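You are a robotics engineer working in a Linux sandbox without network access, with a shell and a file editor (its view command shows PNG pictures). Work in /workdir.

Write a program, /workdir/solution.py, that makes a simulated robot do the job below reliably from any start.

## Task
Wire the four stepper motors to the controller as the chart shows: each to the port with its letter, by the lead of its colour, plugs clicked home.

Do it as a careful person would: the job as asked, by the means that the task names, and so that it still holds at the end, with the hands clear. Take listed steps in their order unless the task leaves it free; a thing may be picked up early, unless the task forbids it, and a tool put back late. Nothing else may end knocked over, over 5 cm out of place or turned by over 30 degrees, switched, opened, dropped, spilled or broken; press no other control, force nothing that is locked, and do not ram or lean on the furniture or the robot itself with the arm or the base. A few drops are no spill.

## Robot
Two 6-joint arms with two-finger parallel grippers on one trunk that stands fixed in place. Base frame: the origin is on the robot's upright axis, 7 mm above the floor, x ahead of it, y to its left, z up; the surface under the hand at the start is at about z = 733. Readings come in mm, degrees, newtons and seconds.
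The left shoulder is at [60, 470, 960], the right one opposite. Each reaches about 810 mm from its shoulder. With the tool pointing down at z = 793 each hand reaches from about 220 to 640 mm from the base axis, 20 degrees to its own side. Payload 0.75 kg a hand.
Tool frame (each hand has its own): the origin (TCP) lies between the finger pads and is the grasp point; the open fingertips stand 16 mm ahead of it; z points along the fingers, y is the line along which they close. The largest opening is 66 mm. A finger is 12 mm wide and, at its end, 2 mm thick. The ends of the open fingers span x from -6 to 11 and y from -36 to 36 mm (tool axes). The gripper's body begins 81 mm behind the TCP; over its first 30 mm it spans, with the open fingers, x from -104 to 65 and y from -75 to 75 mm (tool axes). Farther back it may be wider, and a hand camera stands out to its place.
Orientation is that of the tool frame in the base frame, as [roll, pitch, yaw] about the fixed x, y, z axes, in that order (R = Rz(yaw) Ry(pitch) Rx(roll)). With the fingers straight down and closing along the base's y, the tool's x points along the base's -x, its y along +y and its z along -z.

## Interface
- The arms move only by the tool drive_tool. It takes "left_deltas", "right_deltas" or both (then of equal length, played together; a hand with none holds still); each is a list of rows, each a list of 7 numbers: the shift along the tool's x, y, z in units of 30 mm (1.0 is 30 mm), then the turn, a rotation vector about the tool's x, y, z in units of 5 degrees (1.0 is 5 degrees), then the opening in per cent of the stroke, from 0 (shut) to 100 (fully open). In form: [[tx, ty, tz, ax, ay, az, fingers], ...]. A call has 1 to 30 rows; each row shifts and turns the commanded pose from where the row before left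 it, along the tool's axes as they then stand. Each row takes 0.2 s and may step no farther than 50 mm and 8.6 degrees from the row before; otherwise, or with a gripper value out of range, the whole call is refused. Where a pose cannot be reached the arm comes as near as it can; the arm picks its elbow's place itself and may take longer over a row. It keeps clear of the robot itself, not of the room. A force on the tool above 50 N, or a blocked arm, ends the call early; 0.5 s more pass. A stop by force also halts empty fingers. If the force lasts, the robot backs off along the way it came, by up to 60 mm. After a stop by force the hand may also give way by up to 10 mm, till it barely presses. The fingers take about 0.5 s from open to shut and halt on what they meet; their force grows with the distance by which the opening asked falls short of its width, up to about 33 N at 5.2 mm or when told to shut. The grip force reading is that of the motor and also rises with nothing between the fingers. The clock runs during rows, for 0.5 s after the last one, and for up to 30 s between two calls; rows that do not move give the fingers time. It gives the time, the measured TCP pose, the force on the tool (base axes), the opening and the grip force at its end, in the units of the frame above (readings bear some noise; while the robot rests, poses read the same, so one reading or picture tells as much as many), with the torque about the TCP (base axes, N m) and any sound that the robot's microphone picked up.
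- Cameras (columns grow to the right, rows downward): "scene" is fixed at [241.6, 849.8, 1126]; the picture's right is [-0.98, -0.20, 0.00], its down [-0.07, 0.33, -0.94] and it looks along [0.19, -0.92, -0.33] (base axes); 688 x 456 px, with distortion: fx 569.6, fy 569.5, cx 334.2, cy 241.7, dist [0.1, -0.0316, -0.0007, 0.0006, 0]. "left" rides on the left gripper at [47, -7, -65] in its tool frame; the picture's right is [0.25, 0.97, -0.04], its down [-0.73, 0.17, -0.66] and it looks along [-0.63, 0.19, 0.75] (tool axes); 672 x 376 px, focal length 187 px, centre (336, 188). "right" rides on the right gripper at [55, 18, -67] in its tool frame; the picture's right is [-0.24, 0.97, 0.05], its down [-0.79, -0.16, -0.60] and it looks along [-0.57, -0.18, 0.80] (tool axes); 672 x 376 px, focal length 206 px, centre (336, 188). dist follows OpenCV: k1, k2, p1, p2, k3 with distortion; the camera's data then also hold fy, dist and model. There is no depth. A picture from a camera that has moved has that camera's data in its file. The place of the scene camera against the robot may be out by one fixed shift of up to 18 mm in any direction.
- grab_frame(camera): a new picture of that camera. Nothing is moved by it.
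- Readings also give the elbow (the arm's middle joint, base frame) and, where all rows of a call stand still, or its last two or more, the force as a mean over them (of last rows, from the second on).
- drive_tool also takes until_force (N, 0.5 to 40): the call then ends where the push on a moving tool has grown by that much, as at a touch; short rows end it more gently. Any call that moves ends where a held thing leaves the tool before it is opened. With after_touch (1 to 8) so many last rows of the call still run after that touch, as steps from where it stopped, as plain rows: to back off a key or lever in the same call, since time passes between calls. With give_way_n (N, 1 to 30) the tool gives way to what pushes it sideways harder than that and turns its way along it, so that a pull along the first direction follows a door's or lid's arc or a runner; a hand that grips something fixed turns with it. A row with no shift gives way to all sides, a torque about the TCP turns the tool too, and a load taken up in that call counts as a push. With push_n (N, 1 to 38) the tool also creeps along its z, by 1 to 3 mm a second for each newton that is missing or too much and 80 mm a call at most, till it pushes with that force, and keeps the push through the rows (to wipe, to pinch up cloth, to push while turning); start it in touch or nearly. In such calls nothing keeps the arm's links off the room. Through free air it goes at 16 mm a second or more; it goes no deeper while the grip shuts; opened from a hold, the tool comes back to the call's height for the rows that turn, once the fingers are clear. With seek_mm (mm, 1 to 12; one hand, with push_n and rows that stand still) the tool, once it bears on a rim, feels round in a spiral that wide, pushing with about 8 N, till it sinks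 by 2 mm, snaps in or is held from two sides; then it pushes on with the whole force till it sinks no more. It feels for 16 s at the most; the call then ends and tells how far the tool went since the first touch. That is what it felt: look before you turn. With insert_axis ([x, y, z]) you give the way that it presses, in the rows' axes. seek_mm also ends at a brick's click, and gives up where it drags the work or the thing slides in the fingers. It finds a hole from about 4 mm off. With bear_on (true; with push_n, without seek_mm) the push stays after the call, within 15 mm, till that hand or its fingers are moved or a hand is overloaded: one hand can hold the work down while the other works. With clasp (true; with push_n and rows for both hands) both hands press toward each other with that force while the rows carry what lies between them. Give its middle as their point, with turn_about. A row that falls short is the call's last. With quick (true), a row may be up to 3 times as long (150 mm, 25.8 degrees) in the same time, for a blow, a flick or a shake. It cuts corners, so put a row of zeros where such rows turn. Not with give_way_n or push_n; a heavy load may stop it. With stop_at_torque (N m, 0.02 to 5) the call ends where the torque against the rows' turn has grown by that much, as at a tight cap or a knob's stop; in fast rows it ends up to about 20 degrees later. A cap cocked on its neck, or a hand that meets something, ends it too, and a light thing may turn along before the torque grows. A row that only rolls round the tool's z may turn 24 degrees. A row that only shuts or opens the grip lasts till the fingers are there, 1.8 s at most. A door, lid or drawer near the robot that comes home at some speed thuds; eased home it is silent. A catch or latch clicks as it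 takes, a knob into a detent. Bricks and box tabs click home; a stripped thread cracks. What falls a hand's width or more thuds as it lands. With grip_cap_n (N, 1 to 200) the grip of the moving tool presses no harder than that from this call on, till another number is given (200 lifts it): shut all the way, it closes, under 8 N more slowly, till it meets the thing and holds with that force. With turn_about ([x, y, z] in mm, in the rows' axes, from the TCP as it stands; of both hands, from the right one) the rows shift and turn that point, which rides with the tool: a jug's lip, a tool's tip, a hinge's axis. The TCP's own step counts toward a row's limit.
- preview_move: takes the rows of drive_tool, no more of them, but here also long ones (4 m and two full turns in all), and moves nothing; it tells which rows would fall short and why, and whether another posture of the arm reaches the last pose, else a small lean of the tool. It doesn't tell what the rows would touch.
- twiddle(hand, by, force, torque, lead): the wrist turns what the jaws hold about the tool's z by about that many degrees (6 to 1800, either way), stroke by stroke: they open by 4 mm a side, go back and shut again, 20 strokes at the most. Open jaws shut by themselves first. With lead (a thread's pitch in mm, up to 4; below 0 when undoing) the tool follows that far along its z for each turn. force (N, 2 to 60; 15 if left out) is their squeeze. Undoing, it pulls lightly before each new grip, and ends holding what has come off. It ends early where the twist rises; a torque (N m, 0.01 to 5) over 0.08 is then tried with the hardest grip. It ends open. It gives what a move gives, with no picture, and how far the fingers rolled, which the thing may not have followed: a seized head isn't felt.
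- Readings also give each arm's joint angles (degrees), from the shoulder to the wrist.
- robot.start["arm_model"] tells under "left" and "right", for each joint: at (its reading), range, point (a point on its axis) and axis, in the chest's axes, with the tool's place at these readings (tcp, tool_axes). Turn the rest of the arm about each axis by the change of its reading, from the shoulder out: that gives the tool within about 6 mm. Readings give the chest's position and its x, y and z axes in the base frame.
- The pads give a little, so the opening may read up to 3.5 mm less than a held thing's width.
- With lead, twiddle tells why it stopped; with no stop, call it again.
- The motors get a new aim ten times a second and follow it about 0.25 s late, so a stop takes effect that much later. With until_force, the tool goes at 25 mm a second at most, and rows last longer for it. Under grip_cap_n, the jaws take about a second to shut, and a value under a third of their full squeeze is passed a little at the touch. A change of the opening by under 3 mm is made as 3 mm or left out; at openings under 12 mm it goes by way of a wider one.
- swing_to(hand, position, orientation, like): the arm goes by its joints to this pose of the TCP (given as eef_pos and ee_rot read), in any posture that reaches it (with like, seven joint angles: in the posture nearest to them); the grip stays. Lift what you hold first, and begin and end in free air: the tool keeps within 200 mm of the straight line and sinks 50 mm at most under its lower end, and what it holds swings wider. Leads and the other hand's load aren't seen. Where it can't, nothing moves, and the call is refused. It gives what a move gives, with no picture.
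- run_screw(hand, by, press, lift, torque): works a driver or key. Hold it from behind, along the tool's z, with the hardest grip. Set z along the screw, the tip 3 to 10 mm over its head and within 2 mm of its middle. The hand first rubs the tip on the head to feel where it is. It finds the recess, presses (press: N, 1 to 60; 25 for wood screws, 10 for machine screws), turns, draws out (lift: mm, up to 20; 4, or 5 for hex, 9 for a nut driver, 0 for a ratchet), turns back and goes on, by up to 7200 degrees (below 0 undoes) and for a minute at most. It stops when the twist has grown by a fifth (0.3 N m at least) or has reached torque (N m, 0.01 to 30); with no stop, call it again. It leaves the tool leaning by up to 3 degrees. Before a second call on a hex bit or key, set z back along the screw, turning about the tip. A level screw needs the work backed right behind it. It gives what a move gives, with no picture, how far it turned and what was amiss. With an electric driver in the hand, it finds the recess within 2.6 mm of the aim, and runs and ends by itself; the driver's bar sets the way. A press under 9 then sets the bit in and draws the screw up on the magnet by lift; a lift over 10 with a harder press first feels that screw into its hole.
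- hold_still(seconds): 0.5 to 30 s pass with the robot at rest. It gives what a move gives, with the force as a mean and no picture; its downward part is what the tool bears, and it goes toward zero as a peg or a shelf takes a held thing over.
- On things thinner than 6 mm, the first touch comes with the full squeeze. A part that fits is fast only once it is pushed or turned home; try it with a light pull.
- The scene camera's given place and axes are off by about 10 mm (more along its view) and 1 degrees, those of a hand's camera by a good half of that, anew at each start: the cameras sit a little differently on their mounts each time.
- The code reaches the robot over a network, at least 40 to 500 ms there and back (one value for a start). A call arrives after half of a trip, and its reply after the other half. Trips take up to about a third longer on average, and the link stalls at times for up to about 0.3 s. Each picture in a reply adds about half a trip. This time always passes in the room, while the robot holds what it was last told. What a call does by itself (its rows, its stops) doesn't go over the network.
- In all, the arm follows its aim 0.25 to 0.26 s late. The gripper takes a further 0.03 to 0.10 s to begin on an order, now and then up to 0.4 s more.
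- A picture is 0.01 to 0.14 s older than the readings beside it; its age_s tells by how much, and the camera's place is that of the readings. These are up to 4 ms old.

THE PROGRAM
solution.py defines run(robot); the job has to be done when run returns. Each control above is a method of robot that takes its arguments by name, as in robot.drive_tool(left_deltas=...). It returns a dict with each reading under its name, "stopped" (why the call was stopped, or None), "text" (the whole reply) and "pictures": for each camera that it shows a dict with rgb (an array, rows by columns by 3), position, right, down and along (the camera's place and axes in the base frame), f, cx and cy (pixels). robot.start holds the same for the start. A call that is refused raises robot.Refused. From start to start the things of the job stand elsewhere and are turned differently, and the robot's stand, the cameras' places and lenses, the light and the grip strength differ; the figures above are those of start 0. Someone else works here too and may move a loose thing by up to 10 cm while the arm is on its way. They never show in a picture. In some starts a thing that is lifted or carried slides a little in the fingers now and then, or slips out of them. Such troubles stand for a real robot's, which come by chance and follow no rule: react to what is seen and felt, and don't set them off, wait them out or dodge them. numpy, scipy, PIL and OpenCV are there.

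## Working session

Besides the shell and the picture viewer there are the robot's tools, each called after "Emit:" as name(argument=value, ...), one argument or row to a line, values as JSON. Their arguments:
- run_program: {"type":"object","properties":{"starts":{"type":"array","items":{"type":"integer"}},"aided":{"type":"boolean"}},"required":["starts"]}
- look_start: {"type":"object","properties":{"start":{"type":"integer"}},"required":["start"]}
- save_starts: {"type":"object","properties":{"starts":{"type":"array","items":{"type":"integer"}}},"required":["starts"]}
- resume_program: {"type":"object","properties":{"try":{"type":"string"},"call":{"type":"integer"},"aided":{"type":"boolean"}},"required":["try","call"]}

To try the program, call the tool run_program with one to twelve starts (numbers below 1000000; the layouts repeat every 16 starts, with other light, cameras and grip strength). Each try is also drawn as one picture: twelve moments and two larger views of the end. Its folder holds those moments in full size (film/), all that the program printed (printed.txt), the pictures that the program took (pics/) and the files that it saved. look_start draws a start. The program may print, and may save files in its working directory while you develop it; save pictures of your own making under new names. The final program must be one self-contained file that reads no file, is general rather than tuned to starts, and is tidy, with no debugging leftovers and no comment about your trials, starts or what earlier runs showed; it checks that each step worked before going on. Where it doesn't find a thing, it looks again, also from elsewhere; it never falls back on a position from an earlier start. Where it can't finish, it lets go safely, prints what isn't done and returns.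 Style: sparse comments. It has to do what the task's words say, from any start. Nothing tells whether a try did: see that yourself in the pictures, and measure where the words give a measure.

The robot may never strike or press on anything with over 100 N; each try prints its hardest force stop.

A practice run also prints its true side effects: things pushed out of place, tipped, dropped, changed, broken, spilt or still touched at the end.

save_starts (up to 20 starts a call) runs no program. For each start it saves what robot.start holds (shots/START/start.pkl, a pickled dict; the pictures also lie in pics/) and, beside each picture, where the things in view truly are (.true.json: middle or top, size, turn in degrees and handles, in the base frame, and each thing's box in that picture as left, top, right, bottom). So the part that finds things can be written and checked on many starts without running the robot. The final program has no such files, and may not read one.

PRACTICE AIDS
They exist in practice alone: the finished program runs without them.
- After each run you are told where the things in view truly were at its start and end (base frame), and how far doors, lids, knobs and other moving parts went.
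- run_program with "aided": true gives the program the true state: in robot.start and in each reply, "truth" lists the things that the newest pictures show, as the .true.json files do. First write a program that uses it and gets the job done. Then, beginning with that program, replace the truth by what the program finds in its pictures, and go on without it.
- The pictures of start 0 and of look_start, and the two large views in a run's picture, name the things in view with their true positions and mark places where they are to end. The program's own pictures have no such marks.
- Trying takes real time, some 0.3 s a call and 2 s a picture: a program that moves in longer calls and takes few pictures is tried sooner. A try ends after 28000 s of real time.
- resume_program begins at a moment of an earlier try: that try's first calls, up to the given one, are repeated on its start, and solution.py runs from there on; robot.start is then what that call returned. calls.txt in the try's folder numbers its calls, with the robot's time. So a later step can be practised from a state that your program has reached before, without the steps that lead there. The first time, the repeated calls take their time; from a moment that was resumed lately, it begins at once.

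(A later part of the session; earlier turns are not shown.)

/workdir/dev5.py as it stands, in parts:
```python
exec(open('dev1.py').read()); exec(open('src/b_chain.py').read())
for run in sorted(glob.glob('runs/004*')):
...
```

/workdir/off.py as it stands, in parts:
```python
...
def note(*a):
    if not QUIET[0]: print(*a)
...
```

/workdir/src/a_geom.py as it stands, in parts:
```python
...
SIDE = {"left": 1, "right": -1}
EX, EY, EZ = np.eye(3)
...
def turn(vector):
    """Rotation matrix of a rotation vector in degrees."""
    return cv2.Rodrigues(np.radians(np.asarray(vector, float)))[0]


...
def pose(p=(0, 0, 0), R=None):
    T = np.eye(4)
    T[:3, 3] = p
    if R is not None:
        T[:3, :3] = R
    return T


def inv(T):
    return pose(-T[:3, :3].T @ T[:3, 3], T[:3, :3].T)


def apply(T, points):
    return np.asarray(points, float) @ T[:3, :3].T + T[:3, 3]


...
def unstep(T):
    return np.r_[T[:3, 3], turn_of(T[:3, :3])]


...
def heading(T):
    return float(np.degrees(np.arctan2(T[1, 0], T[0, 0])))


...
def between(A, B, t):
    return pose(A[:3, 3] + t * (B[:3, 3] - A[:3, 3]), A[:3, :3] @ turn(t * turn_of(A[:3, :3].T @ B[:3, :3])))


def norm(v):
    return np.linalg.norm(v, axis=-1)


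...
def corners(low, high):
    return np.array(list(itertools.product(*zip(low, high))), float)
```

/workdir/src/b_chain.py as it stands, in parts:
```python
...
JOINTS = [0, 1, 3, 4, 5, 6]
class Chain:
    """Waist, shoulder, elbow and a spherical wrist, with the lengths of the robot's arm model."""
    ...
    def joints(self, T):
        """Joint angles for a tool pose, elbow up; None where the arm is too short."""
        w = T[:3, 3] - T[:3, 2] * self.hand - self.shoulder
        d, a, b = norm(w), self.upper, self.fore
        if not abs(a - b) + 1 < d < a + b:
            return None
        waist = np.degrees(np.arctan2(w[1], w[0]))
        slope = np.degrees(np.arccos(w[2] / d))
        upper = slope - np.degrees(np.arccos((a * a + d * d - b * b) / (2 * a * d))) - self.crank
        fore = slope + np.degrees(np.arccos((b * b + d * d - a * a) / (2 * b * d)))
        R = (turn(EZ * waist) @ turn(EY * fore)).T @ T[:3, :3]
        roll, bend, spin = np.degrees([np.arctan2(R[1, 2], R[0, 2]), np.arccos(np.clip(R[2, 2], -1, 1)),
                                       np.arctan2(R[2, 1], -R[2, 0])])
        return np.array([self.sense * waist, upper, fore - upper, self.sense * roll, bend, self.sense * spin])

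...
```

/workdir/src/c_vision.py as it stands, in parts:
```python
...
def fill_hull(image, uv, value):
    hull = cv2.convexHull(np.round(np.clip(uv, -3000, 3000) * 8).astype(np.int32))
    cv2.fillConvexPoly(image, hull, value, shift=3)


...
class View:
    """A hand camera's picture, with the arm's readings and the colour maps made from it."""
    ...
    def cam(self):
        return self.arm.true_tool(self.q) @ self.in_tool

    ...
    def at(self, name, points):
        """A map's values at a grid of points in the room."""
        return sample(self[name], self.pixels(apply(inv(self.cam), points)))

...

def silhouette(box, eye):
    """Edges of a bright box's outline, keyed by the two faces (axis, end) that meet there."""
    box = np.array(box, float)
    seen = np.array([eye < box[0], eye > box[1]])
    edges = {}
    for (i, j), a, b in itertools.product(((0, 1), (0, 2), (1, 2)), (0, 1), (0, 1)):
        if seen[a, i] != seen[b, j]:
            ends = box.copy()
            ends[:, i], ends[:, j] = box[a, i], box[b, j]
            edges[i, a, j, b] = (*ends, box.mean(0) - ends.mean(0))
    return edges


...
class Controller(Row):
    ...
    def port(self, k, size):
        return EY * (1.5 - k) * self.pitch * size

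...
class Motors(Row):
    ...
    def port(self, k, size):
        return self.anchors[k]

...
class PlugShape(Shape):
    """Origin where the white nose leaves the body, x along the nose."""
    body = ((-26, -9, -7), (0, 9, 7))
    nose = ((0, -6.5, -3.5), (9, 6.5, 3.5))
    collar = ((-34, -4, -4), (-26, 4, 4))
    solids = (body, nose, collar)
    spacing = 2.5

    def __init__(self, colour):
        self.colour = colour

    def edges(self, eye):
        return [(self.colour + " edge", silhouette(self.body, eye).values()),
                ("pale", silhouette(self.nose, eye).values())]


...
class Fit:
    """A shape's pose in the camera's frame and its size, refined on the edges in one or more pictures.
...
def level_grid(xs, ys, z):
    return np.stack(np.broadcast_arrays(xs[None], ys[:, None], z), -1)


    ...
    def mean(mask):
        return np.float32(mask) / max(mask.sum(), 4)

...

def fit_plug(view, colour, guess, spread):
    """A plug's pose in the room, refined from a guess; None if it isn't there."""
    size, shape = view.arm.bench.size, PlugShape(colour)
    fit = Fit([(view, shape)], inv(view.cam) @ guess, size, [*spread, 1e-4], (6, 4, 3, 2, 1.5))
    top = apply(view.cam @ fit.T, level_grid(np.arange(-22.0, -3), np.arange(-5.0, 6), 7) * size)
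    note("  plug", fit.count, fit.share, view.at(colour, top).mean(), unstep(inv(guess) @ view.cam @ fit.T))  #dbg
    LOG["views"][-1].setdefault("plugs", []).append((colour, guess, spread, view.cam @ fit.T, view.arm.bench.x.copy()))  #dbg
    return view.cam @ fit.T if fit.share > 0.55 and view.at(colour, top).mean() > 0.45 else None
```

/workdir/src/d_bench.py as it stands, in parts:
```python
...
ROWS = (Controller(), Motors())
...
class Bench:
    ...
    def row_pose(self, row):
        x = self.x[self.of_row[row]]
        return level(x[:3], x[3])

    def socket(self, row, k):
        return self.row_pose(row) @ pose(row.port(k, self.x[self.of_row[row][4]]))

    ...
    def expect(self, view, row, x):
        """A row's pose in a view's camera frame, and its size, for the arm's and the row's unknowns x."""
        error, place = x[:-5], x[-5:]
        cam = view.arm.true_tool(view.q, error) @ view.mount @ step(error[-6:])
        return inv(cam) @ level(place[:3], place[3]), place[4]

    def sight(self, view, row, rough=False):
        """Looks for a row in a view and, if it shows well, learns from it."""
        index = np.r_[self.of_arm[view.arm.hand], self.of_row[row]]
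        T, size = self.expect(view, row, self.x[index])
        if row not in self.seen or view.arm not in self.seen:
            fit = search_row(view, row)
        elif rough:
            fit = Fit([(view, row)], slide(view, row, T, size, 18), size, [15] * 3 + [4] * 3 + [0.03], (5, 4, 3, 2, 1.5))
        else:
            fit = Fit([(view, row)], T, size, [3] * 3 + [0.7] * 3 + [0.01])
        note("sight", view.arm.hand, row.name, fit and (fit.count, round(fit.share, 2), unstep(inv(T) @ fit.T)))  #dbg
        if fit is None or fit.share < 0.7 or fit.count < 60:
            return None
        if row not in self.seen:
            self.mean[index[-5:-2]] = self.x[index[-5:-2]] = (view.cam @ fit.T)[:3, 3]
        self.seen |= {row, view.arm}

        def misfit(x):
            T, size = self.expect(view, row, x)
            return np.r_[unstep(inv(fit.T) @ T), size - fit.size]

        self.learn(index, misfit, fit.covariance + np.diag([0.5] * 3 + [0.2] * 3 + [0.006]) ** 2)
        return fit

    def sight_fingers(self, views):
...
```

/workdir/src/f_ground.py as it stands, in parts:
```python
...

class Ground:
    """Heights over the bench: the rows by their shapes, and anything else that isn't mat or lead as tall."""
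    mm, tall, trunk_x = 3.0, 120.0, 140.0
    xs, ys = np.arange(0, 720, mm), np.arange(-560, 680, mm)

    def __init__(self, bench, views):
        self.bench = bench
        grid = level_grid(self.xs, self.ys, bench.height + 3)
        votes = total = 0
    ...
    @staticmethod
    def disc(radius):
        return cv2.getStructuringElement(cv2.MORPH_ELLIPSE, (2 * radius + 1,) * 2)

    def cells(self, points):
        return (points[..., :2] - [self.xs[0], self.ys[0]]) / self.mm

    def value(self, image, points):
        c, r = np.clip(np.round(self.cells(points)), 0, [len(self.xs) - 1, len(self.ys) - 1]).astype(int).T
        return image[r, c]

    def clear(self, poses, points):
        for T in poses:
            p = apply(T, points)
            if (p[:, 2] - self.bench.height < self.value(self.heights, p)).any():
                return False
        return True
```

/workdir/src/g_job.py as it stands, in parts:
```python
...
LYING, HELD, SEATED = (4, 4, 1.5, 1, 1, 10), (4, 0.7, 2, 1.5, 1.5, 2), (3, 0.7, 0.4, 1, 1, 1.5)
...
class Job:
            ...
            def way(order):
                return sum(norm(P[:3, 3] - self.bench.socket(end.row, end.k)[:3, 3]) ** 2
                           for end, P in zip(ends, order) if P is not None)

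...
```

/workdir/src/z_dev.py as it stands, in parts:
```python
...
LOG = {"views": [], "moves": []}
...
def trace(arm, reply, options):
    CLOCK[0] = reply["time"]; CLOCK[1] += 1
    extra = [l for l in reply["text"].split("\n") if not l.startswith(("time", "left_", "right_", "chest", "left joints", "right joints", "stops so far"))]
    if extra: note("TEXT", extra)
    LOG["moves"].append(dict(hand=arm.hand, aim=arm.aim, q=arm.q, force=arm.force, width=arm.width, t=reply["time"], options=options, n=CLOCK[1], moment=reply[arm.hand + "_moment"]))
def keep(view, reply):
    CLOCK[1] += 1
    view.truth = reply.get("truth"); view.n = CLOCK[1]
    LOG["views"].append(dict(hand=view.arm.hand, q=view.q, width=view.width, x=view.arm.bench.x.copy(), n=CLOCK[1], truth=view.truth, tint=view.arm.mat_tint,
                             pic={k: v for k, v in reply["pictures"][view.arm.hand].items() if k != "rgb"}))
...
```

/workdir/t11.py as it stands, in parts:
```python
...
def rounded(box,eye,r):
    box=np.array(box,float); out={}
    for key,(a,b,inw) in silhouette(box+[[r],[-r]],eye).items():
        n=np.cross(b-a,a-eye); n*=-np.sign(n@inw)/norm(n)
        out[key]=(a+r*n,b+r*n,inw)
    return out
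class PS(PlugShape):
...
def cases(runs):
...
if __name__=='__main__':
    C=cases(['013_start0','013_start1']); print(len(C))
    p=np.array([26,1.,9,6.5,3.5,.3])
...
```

```bash
cd /workdir && cat > t12.py <<'E'
from t11 import *
C=[c for c in cases(['013_start0','013_start1']) if c[6]==HELD]
class PS2(PS):
    def edges(s,eye): return [(s.colour+' edge',[e for k,e in rounded(s.body,eye,s.p[1]).items() if k!=(0,0,2,0)]),super().edges(eye)[1]]
E=[]
for b,x,v,col,P,T,sp,run in C:
    b.x=x; row,k=min(((r,k) for r in ROWS for k in range(4)),key=lambda a:norm(b.socket(*a)[:3,3]-P[:3,3]))
    f=Fit([(v,row)],inv(v.cam)@b.row_pose(row),b.size,[3]*3+[.7]*3+[.002]); S=apply(v.cam@f.T,row.port(k,f.size))
    tz=apply(T,-12.3*EX)[2]-(776.7 if '1'==run[-1] else 762.2)
    G=pose(P[:3,3],turn(EZ*(heading(P)-heading(T)))@T[:3,:3]); out=[apply(P,-12.3*EX)[2]-S[2]-tz]; p=[26,1.45,9,6.5,3.6,.4]
    for cls,s in ((PS,.3),(PS2,.3),(PS,8)):
        g=Fit([(v,cls(col,p))],inv(v.cam)@G,b.size,[4,4,4,1,s,3,1e-4],(3,2,1.5,1.5)); Q=v.cam@g.T
        out+=[apply(Q,-12.3*EX)[2]-S[2]-tz,g.bias]
    print(v.n,v.arm.hand,col,np.array(out),unstep(inv(G)@Q)[3:5],np.sqrt(np.diag(g.covariance))[[2,4]],f.count); E.append(out+[unstep(inv(G)@Q)[4]])
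print(np.mean(E,0),np.std(E,0))
E
python3 t12.py
```

```text
98 right yellow [-1.67 -0.67  0.09 -0.52  0.1  -1.89  0.01] [ 0.26 -2.25] [69.72  1.02] 280
79 left green [-1.83 -1.4   0.19  0.13  0.19 -2.9   0.11] [-0.27 -3.8 ] [69.18  1.38] 320
133 left red [-0.54  2.02  0.09  2.43  0.1   0.62 -0.01] [ 0.25 -2.32] [67.12  1.17] 284
166 right red [-3.83 -0.5   0.09 -0.52  0.09 -3.8  -0.17] [-0.88 -3.18] [66.83  0.65] 126
183 right red [-3.45 -0.77 -0.03 -0.3  -0.01 -3.01 -0.19] [-1.18 -2.33] [67.07  0.69] 169
198 right red [-3.74 -1.6  -0.01 -0.95  0.02 -3.12 -0.13] [-0.95 -1.96] [67.15  0.68] 166
214 right red [-3.34 -1.44 -0.03 -0.49  0.   -2.27 -0.1 ] [-0.64 -1.54] [66.95  0.67] 149
231 right red [-3.76 -1.66 -0.01 -0.94  0.02 -2.94 -0.12] [-0.71 -1.88] [67.    0.68] 167
247 right red [-2.98 -1.86 -0.03 -0.64  0.   -2.4  -0.12] [-0.62 -1.62] [67.06  0.67] 177
263 right red [-2.83 -0.8   0.01 -0.25  0.04 -2.51 -0.14] [-0.92 -2.24] [67.06  0.66] 177
279 right red [-2.86 -1.35 -0.02 -0.35  0.01 -2.44 -0.11] [-0.87 -1.76] [67.05  0.69] 148
315 right red [-2.04 -1.07 -0.08 -0.59 -0.06 -1.79 -0.15] [-0.59 -1.3 ] [67.31  0.68] 124
354 right yellow [-1.54 -1.36 -0.03 -0.96 -0.02 -1.63 -0.08] [-0.32 -0.89] [67.23  0.69] 138
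393 left yellow [-0.98  2.63  0.06  2.6   0.06 -0.36 -0.08] [ 0.4  -3.43] [68.53  1.1 ] 282
542 left blue [-2.02 -0.51  0.04  0.34  0.   -2.   -0.02] [ 0.04 -2.24] [69.17  1.36] 234
577 left blue [-3.09  1.15  0.    1.27  0.01 -2.92 -0.1 ] [ 0.45 -3.93] [69.13  1.27] 239
611 left blue [-1.79  0.39  0.08  0.85  0.09 -2.51 -0.03] [-0.2  -4.13] [68.95  1.46] 239
724 right blue [-3.64  0.11  0.02  0.33  0.03 -0.39 -0.03] [-0.33 -0.83] [66.4   0.85] 48
766 right green [-0.23 -0.43  0.02 -1.26  0.06  0.01  0.09] [0.63 0.65] [67.01  0.75] 100
982 left blue [-3.26 -0.51 -0.01 -0.23 -0.01 -2.7  -0.1 ] [ 0.18 -3.1 ] [69.69  1.03] 264
995 left blue [-3.13  0.17 -0.03  0.48 -0.04 -2.25 -0.1 ] [ 0.23 -2.93] [69.83  1.05] 258
1008 left blue [-2.84  0.62 -0.04  0.93 -0.04 -1.77 -0.09] [ 0.13 -2.57] [70.04  1.16] 292
1021 left blue [-2.8   0.86 -0.04  0.91 -0.03 -1.46 -0.14] [ 0.52 -2.33] [69.55  1.03] 260
1035 left blue [-2.94  0.26 -0.09  0.28 -0.09 -0.5  -0.13] [ 0.3  -0.68] [69.37  1.59] 249
1048 left blue [-2.8  -0.33 -0.02 -0.24 -0.02 -1.47 -0.1 ] [ 0.14 -2.17] [69.21  1.51] 256
1061 left blue [-3.33  0.62  0.    0.8   0.01 -1.83 -0.1 ] [ 0.21 -2.84] [69.3  1.1] 250
1074 left blue [-4.28 -1.22 -0.   -0.9   0.01 -2.75 -0.09] [ 0.03 -2.64] [69.2   1.08] 250
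1117 right blue [-6.13 -1.58  0.   -1.63  0.   -2.03 -0.03] [ 0.34 -0.47] [65.45  1.13] 180
1131 right blue [-6.95 -1.07  0.05 -1.09  0.05 -4.24 -0.16] [-0.55 -2.89] [65.61  1.12] 183
1168 right blue [-2.38 -1.24  0.03 -0.6   0.05 -2.34 -0.06] [ 0.11 -1.83] [66.69  0.7 ] 187
[-2.9  -0.42  0.01 -0.04  0.02 -2.05 -0.08 -2.18] [1.37 1.09 0.06 0.99 0.06 1.07 0.07 1.05]
```

```bash
cd /workdir && cp -r src src_013 && python3 - <<'E'
import re
def sub(f,a,b):
    s=open(f).read(); assert s.count(a)==1,(f,a,s.count(a)); open(f,'w').write(s.replace(a,b))
f='src/b_chain.py'
sub(f,'''        """Joint angles for a tool pose, elbow up; None where the arm is too short."""
        w = T[:3, 3] - T[:3, 2] * self.hand - self.shoulder
        d, a, b = norm(w), self.upper, self.fore
        if not abs(a - b) + 1 < d < a + b:
            return None
        waist = np.degrees(np.arctan2(w[1], w[0]))
        slope = np.degrees(np.arccos(w[2] / d))
''','''        """Joint angles for a tool pose, elbow up; where the arm is too short, it points that way."""
        w, a, b = T[:3, 3] - T[:3, 2] * self.hand - self.shoulder, self.upper, self.fore
        d = np.clip(norm(w), abs(a - b) + 1, 0.9992 * (a + b))
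        waist = np.degrees(np.arctan2(w[1], w[0]))
        slope = np.degrees(np.arccos(w[2] / norm(w)))
''')
f='src/c_vision.py'
sub(f,'''def silhouette(box, eye):
    """Edges of a bright box's outline, keyed by the two faces (axis, end) that meet there."""
    box = np.array(box, float)
''','''def silhouette(box, eye, radius=0.0):
    """Edges of a bright, rounded box's outline, keyed by the two faces (axis, end) that meet there."""
    box = np.add(box, [[radius], [-radius]])
''')
sub(f,'''            edges[i, a, j, b] = (*ends, box.mean(0) - ends.mean(0))
''','''            inward, across = box.mean(0) - ends.mean(0), np.cross(ends[1] - ends[0], ends[0] - eye)
            edges[i, a, j, b] = (*(ends - radius * np.sign(across @ inward) * across / norm(across)), inward)
''')
sub(f,'''    nose = ((0, -6.5, -3.5), (9, 6.5, 3.5))''','''    nose = ((0, -6.5, -3.6), (9, 6.5, 3.6))''')
sub(f,'''        return [(self.colour + " edge", silhouette(self.body, eye).values()),
                ("pale", silhouette(self.nose, eye).values())]
''','''        return [(self.colour + " edge", silhouette(self.body, eye, 1.45).values()),
                ("pale", [edge for key, edge in silhouette(self.nose, eye, 0.4).items() if key[:2] != (0, 0)])]

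    def boxes(self, size):
        return [box + [[cut], [-cut]] for box, cut in zip(super().boxes(size), (0.8, 0.4, 0))]
''')
s=open(f).read(); i=s.index('\n\ndef fit_plug'); s=s[:i].rstrip('\n')+'''


def fit_plug(view, colour, guesses, spread):
    """A plug's pose in the room, refined from the best of these guesses; None if it isn't there."""
    size, shape, fits = view.arm.bench.size, PlugShape(colour), []
    for guess in guesses:
        fit = Fit([(view, shape)], inv(view.cam) @ guess, size, [*spread, 1e-4], (6, 4, 3, 2, 1.5))
        core = apply(view.cam @ fit.T, level_grid(np.arange(-22.0, -3), np.arange(-5.0, 6), 0) * size)
        filled = view.at(colour, core).sum() / max(view.at("clear", core).sum(), core[..., 0].size / 2)
        note("  plug", fit.count, fit.share, filled, unstep(inv(guess) @ view.cam @ fit.T))  #dbg
        if fit.share > 0.55 and filled > 0.5:
            fits.append(fit)
    best = max(fits, key=lambda fit: fit.share + 0.15 * (fit is fits[0]), default=None)
    LOG["views"][-1].setdefault("plugs", []).append((colour, guess, spread, view.cam @ (best or fit).T, view.arm.bench.x.copy()))  #dbg
    return best and view.cam @ best.T
'''
open(f,'w').write(s)
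f='src/d_bench.py'
sub(f,'''    def sight(self, view, row, rough=False):
        """Looks for a row in a view and, if it shows well, learns from it."""
        index = np.r_[self.of_arm[view.arm.hand], self.of_row[row]]
        T, size = self.expect(view, row, self.x[index])
''','''    def find(self, view, row, rough=False):
        """A row's fit in a view; None unless it shows well."""
        T, size = inv(view.cam) @ self.row_pose(row), self.x[self.of_row[row][4]]
''')
sub(f,'''        if fit is None or fit.share < 0.7 or fit.count < 60:
            return None
        if row not in self.seen:
''','''        return fit if fit and fit.share > 0.7 and fit.count > 60 else None

    def sight(self, view, row, rough=False):
        """Looks for a row in a view and learns from it."""
        fit, index = self.find(view, row, rough), np.r_[self.of_arm[view.arm.hand], self.of_row[row]]
        if fit is None:
            return False
        if row not in self.seen:
''')
sub(f,'''0.006]) ** 2)
        return fit
''','''0.006]) ** 2)
        return True
''')
E
cat > src/e_arm.py <<'E'


# ---------------------------------------------------------------- moving an arm

STROKE = 66.0
STIFFNESS = np.array([55, 230, 210, 80, 150, 10.0])
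FRICTION = np.array([0.25, 0.65, 0.58, 0.28, 0.28, 0.3])
WAIST_TORQUE = 5.3


class Trouble(Exception):
    """A step didn't go as it should."""


class Arm:
    """Moves one arm to true poses, allowing for its reading errors and the friction in its joints.

    A joint comes to rest behind its command by a sag plus its friction, taken the way it last went.
    Both, in degrees, are tracked by a Kalman filter.
    """

    def __init__(self, robot, hand, bench):
        self.robot, self.hand, self.side, self.bench = robot, hand, SIDE[hand], bench
        self.chain = Chain(robot.start["arm_model"][hand], np.round(robot.start["chest position"]))
        self.mat_tint, self.opening, self.partner = np.array([-0.28, -0.1]), STROKE, None
        self.lag = np.c_[np.zeros(6), FRICTION]
        self.restart(robot.start)

    def restart(self, reply):
        self.read(reply)
        self.aim, self.command, self.way = self.chain.tool(self.q), self.q, np.zeros(6)
        self.doubt = np.tile(np.diag([0.4, 0.1]) ** 2, (6, 1, 1))

    def read(self, reply):
        position, angles, joints, self.width, force = (
            reply[f"{self.hand}_{key}"] for key in ("eef_pos", "ee_rot", "joint angles", "width", "contact_force"))
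        q = self.chain.joints(pose(position, Rotation.from_euler("xyz", angles, degrees=True).as_matrix()))
        joints = np.array(joints)[JOINTS]
        self.q, self.force = q if abs(q - joints).max() < 2 else joints, np.array(force)

    @property
    def error(self):
        return self.bench.x[self.bench.of_arm[self.hand]]

    def true_tool(self, q, error=None):
        error = self.error if error is None else error
        return self.chain.tool(q + error[:6] + error[6:12] * self.chain.weight(q))

    @property
    def tool(self):
        return self.true_tool(self.q)

    def joints_for(self, T):
        """The joint readings at which the tool is truly at T."""
        q = self.chain.joints(T) - self.error[:6]
        return q - self.error[6:12] * self.chain.weight(q)

    def room(self, q):
        """How far a posture keeps off the joints' limits, the straight elbow and the straight wrist."""
        room = np.minimum(q - self.chain.range[:, 0], self.chain.range[:, 1] - q) * [1, 3, 1, 1, 1, 1]
        return min(*room, q[4] - 6, (q[2] + self.error[2] - self.chain.crank) / 4)

    def reaches(self, T, margin=4):
        return self.room(self.joints_for(T)) > margin

    def lines(self, A, B):
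        """Postures along a straight line: turning the shortest way, or the way the wrist's joints go."""
        qa, qb, move = self.chain.joints(A), self.chain.joints(B), unstep(inv(A) @ B)
        n = int(max(norm(move[:3]) / 24, norm(move[3:]) / 7, abs(qb - qa).max() / 9) + 1)
        parts = np.arange(n + 1) / n
        direct = [between(A, B, t) for t in parts]
        by_joints = (pose(T[:3, 3], self.chain.tool(qa + t * (qb - qa))[:3, :3]) for t, T in zip(parts, direct))
        for poses in (direct, by_joints):
            postures = [self.joints_for(T) for T in poses]
            if abs(np.diff(postures, axis=0)).max() < 40:
                yield postures[1:]

    def route(self, A, B):
        """Postures along a straight line; None if one is out of reach."""
        return next((line for line in self.lines(A, B) if min(map(self.room, line)) > 1.5), None)

    def drive(self, commands):
        """Commands these postures one after the other. Gives the reply's text."""
        rows, text = [], ""
        for command in commands:
            aim = self.chain.tool(np.clip(command, *(self.chain.range + [0.5, -0.5]).T))
            move = unstep(inv(self.aim) @ aim)
            n, start = int(max(norm(move[:3]) / 40, norm(move[3:]) / 8) + 1), self.aim
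            for k in range(n):
                before, self.aim = self.aim, between(start, aim, (k + 1) / n)
                rows.append([*(unstep(inv(before) @ self.aim) / [30, 30, 30, 5, 5, 5]).round(7).tolist(),
                             100 * self.opening / STROKE])
        for k in range(0, len(rows), 30):
            reply = self.robot.drive_tool(**{self.hand + "_deltas": rows[k:k + 30]})
            self.read(reply)
            text += reply["text"]
            trace(self, reply, {})  #dbg
            if reply["stopped"] or "out of reach" in text:
                self.restart(reply)
                self.partner.restart(reply)
                raise Trouble(f"the {self.hand} arm was stopped ({reply['stopped'] or 'out of reach'})")
        return text

    def lead(self, postures):
        """Commands that bring the joints through these postures; none turns back for a trifle."""
        rest, commands = self.q, []
        for q in postures:
            moving = abs(q - rest) > np.where(np.sign(q - rest) == self.way, 0.02, 0.1)
            self.way, rest = np.where(moving, np.sign(q - rest), self.way), np.where(moving, q, rest)
            self.command = np.where(moving, q + self.lag[:, 0] + self.way * self.lag[:, 1], self.command)
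            commands.append(self.command)
        return commands

    def follow(self, postures, free=True):
        """Goes through these postures and, in free air, learns from where the joints come to rest."""
        start, before = self.q, self.command
        self.drive(self.lead(postures))
        distance = abs(postures[-1] - start).max()
        self.doubt += np.diag([0.025 + 0.004 * min(distance, 50), 0.01 + 0.001 * min(distance, 50)]) ** 2
        noise = min(0.1 + 0.05 * distance / len(postures), 0.3)
        for j in np.flatnonzero((self.command != before) & free):
            h, P = np.array([1, self.way[j]]), self.doubt[j]
            gain = P @ h / (h @ P @ h + noise ** 2)
            self.lag[j] += gain * np.clip(self.command[j] - self.q[j] - h @ self.lag[j], -1, 1)
            self.doubt[j] = P - np.outer(gain, h @ P)
        self.lag = np.clip(self.lag, [-3, 0.05], [3, 1.5])

    def go(self, T):
        """A free move, in a straight line as far as the arm allows."""
        postures = self.route(self.tool, T) or next(self.lines(self.tool, T), None)
        self.follow(postures or np.linspace(self.q, self.joints_for(T), 40)[1:])

    def glide(self, T, pace=5.0, free=True):
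        """A short, slow move."""
        start = self.tool
        n = int(norm(T[:3, 3] - start[:3, 3]) / pace + 1)
        self.follow([self.joints_for(between(start, T, (k + 1) / n)) for k in range(n)], free)

    def press(self, point, force, poses):
        """Goes through these poses with the soft joints so bent that the tool's point exerts a force.

        What would bend the waist too far is made up by pushing along the arm.
        """
        lever = self.chain.lever(self.q, apply(self.tool, point))[:, :3]
        aside = np.cross(EZ, force)
        excess = lever[0] @ force - np.clip(lever[0] @ force, -WAIST_TORQUE, WAIST_TORQUE)
        if excess:
            force = force - aside * excess / (lever[0] @ aside)
        commands = [self.chain.joints(self.aim)]
        for command in self.lead([self.joints_for(T) for T in poses]):
            command = command + np.degrees(lever @ force / STIFFNESS)
            commands += list(np.linspace(commands[-1], command, int(abs(command - commands[-1])[0] / 0.6) + 2)[1:])
        return self.drive(commands[1:])

    def relax(self):
        """Takes the load off the joints where the arm stands."""
        self.command, self.way = self.q + self.lag[:, 0], np.zeros(6)
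        self.drive(np.linspace(self.chain.joints(self.aim), self.command, 7)[1:])

    def grip(self, opening):
        self.opening = opening
        self.drive([self.command] * 3)

    def look(self):
        reply = self.robot.grab_frame(camera=self.hand)
        view = View(reply["pictures"][self.hand], self)
        keep(view, reply)  #dbg
        return view
E
python3 - <<'E'
f='/workdir/src/f_ground.py'; s=open(f).read(); i=s.index('class Ground:')
s=s[:i]+'''def disc(radius):
    return cv2.getStructuringElement(cv2.MORPH_ELLIPSE, (2 * radius + 1,) * 2)


class Ground:
    """Heights over the bench: the rows by their shapes, and anything else that isn't mat or lead as tall."""
    mm, tall, trunk_x = 3.0, 120.0, 140.0
    xs, ys = np.arange(0, 720, mm), np.arange(-560, 680, mm)

    def __init__(self, bench, views):
        self.bench, self.plugs = bench, []
        self.grid = level_grid(self.xs, self.ys, bench.height + 3)
        flat = cv2.medianBlur(self.mosaic("flat", views, 4), 5) > 0.45
        x, y, _ = np.moveaxis(apply(inv(bench.frame), self.grid), -1, 0)
        front = -150 - (flat & (abs(y) < 200) & (x < -150)).sum() * self.mm ** 2 / 400
        right = -(flat & (abs(x + 160) < 100) & (y < 0)).sum() * self.mm ** 2 / 200
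        self.inland = np.minimum(x - front, y - right)
        note("edges", front, right)  #dbg
        by_rows = (x > -18) & (y < 275) & (y > -310)
        things = np.uint8(~flat & (self.inland > 3) & ~by_rows)
        things = cv2.dilate(cv2.erode(things, disc(2)), disc(3))
        heights = np.float32(np.where((things > 0) | (self.grid[..., 0] < self.trunk_x), self.tall, -20))
        heights[x > 115] = 1000
        for row in ROWS:
            for box in sorted(row.boxes(bench.size), key=lambda box: box[1, 2]):
                points = apply(bench.row_pose(row), corners(*box))
                fill_hull(heights, self.cells(points), float(points[:, 2].max() - bench.height + 3))
        self.heights = cv2.dilate(heights, disc(1))

    def mosaic(self, name, views, sharpness):
        """A map of the whole bench; the views that look down most steeply on a place count most."""
        votes = total = 0
        for view in views:
            sight = view.cam[:3, 3] - self.grid
            weight = view.at("clear", self.grid) * (sight[..., 2] / norm(sight)) ** sharpness
            votes, total = votes + weight * view.at(name, self.grid), total + weight
        return np.float32(votes / (total + 0.1 ** sharpness))

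    def cord_end(self, colour, views, start):
        """Follows a cord from near start to where it is last seen."""
        cord = (self.mosaic(colour, views, 16) > 0.25) & (self.inland > 0) & (self.heights < 1000)
        if not cord.any():
            return None
        band = cv2.dilate(np.uint8(cord), disc(3))
        _, labels = cv2.connectedComponents(band)
        cord &= labels == np.bincount(labels[cord]).argmax()
        distance = np.where(cord, norm(self.grid - start), np.inf)
        reached = np.uint8(distance == distance.min())
        last = reached > 0
        while (cord & (reached == 0)).any():
            last = cord & (reached == 0)
            reached = cv2.dilate(reached, np.ones((3, 3), np.uint8)) & band
        return pose(self.grid[last][0])

    def cells(self, points):
        return (points[..., :2] - [self.xs[0], self.ys[0]]) / self.mm

    def value(self, image, points):
        c, r = np.clip(np.round(self.cells(points)), 0, [len(self.xs) - 1, len(self.ys) - 1]).astype(int).T
        return image[r, c]

    def clear(self, poses, points):
        """Whether these points of the tool keep off everything, the other plugs too, in all these poses."""
        for T in poses:
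            p = apply(T, points)
            if (p[:, 2] - self.bench.height < self.value(self.heights, p)).any():
                return False
            low = p[p[:, 2] < self.bench.height + 45]
            for P in self.plugs:
                x, y, z = apply(inv(P), low).T
                if ((abs(x + 13) < 23) & (abs(y) < 10) & (z < 9)).any():
                    return False
        return True
'''
open(f,'w').write(s)
E
```

```text
(no output)
```

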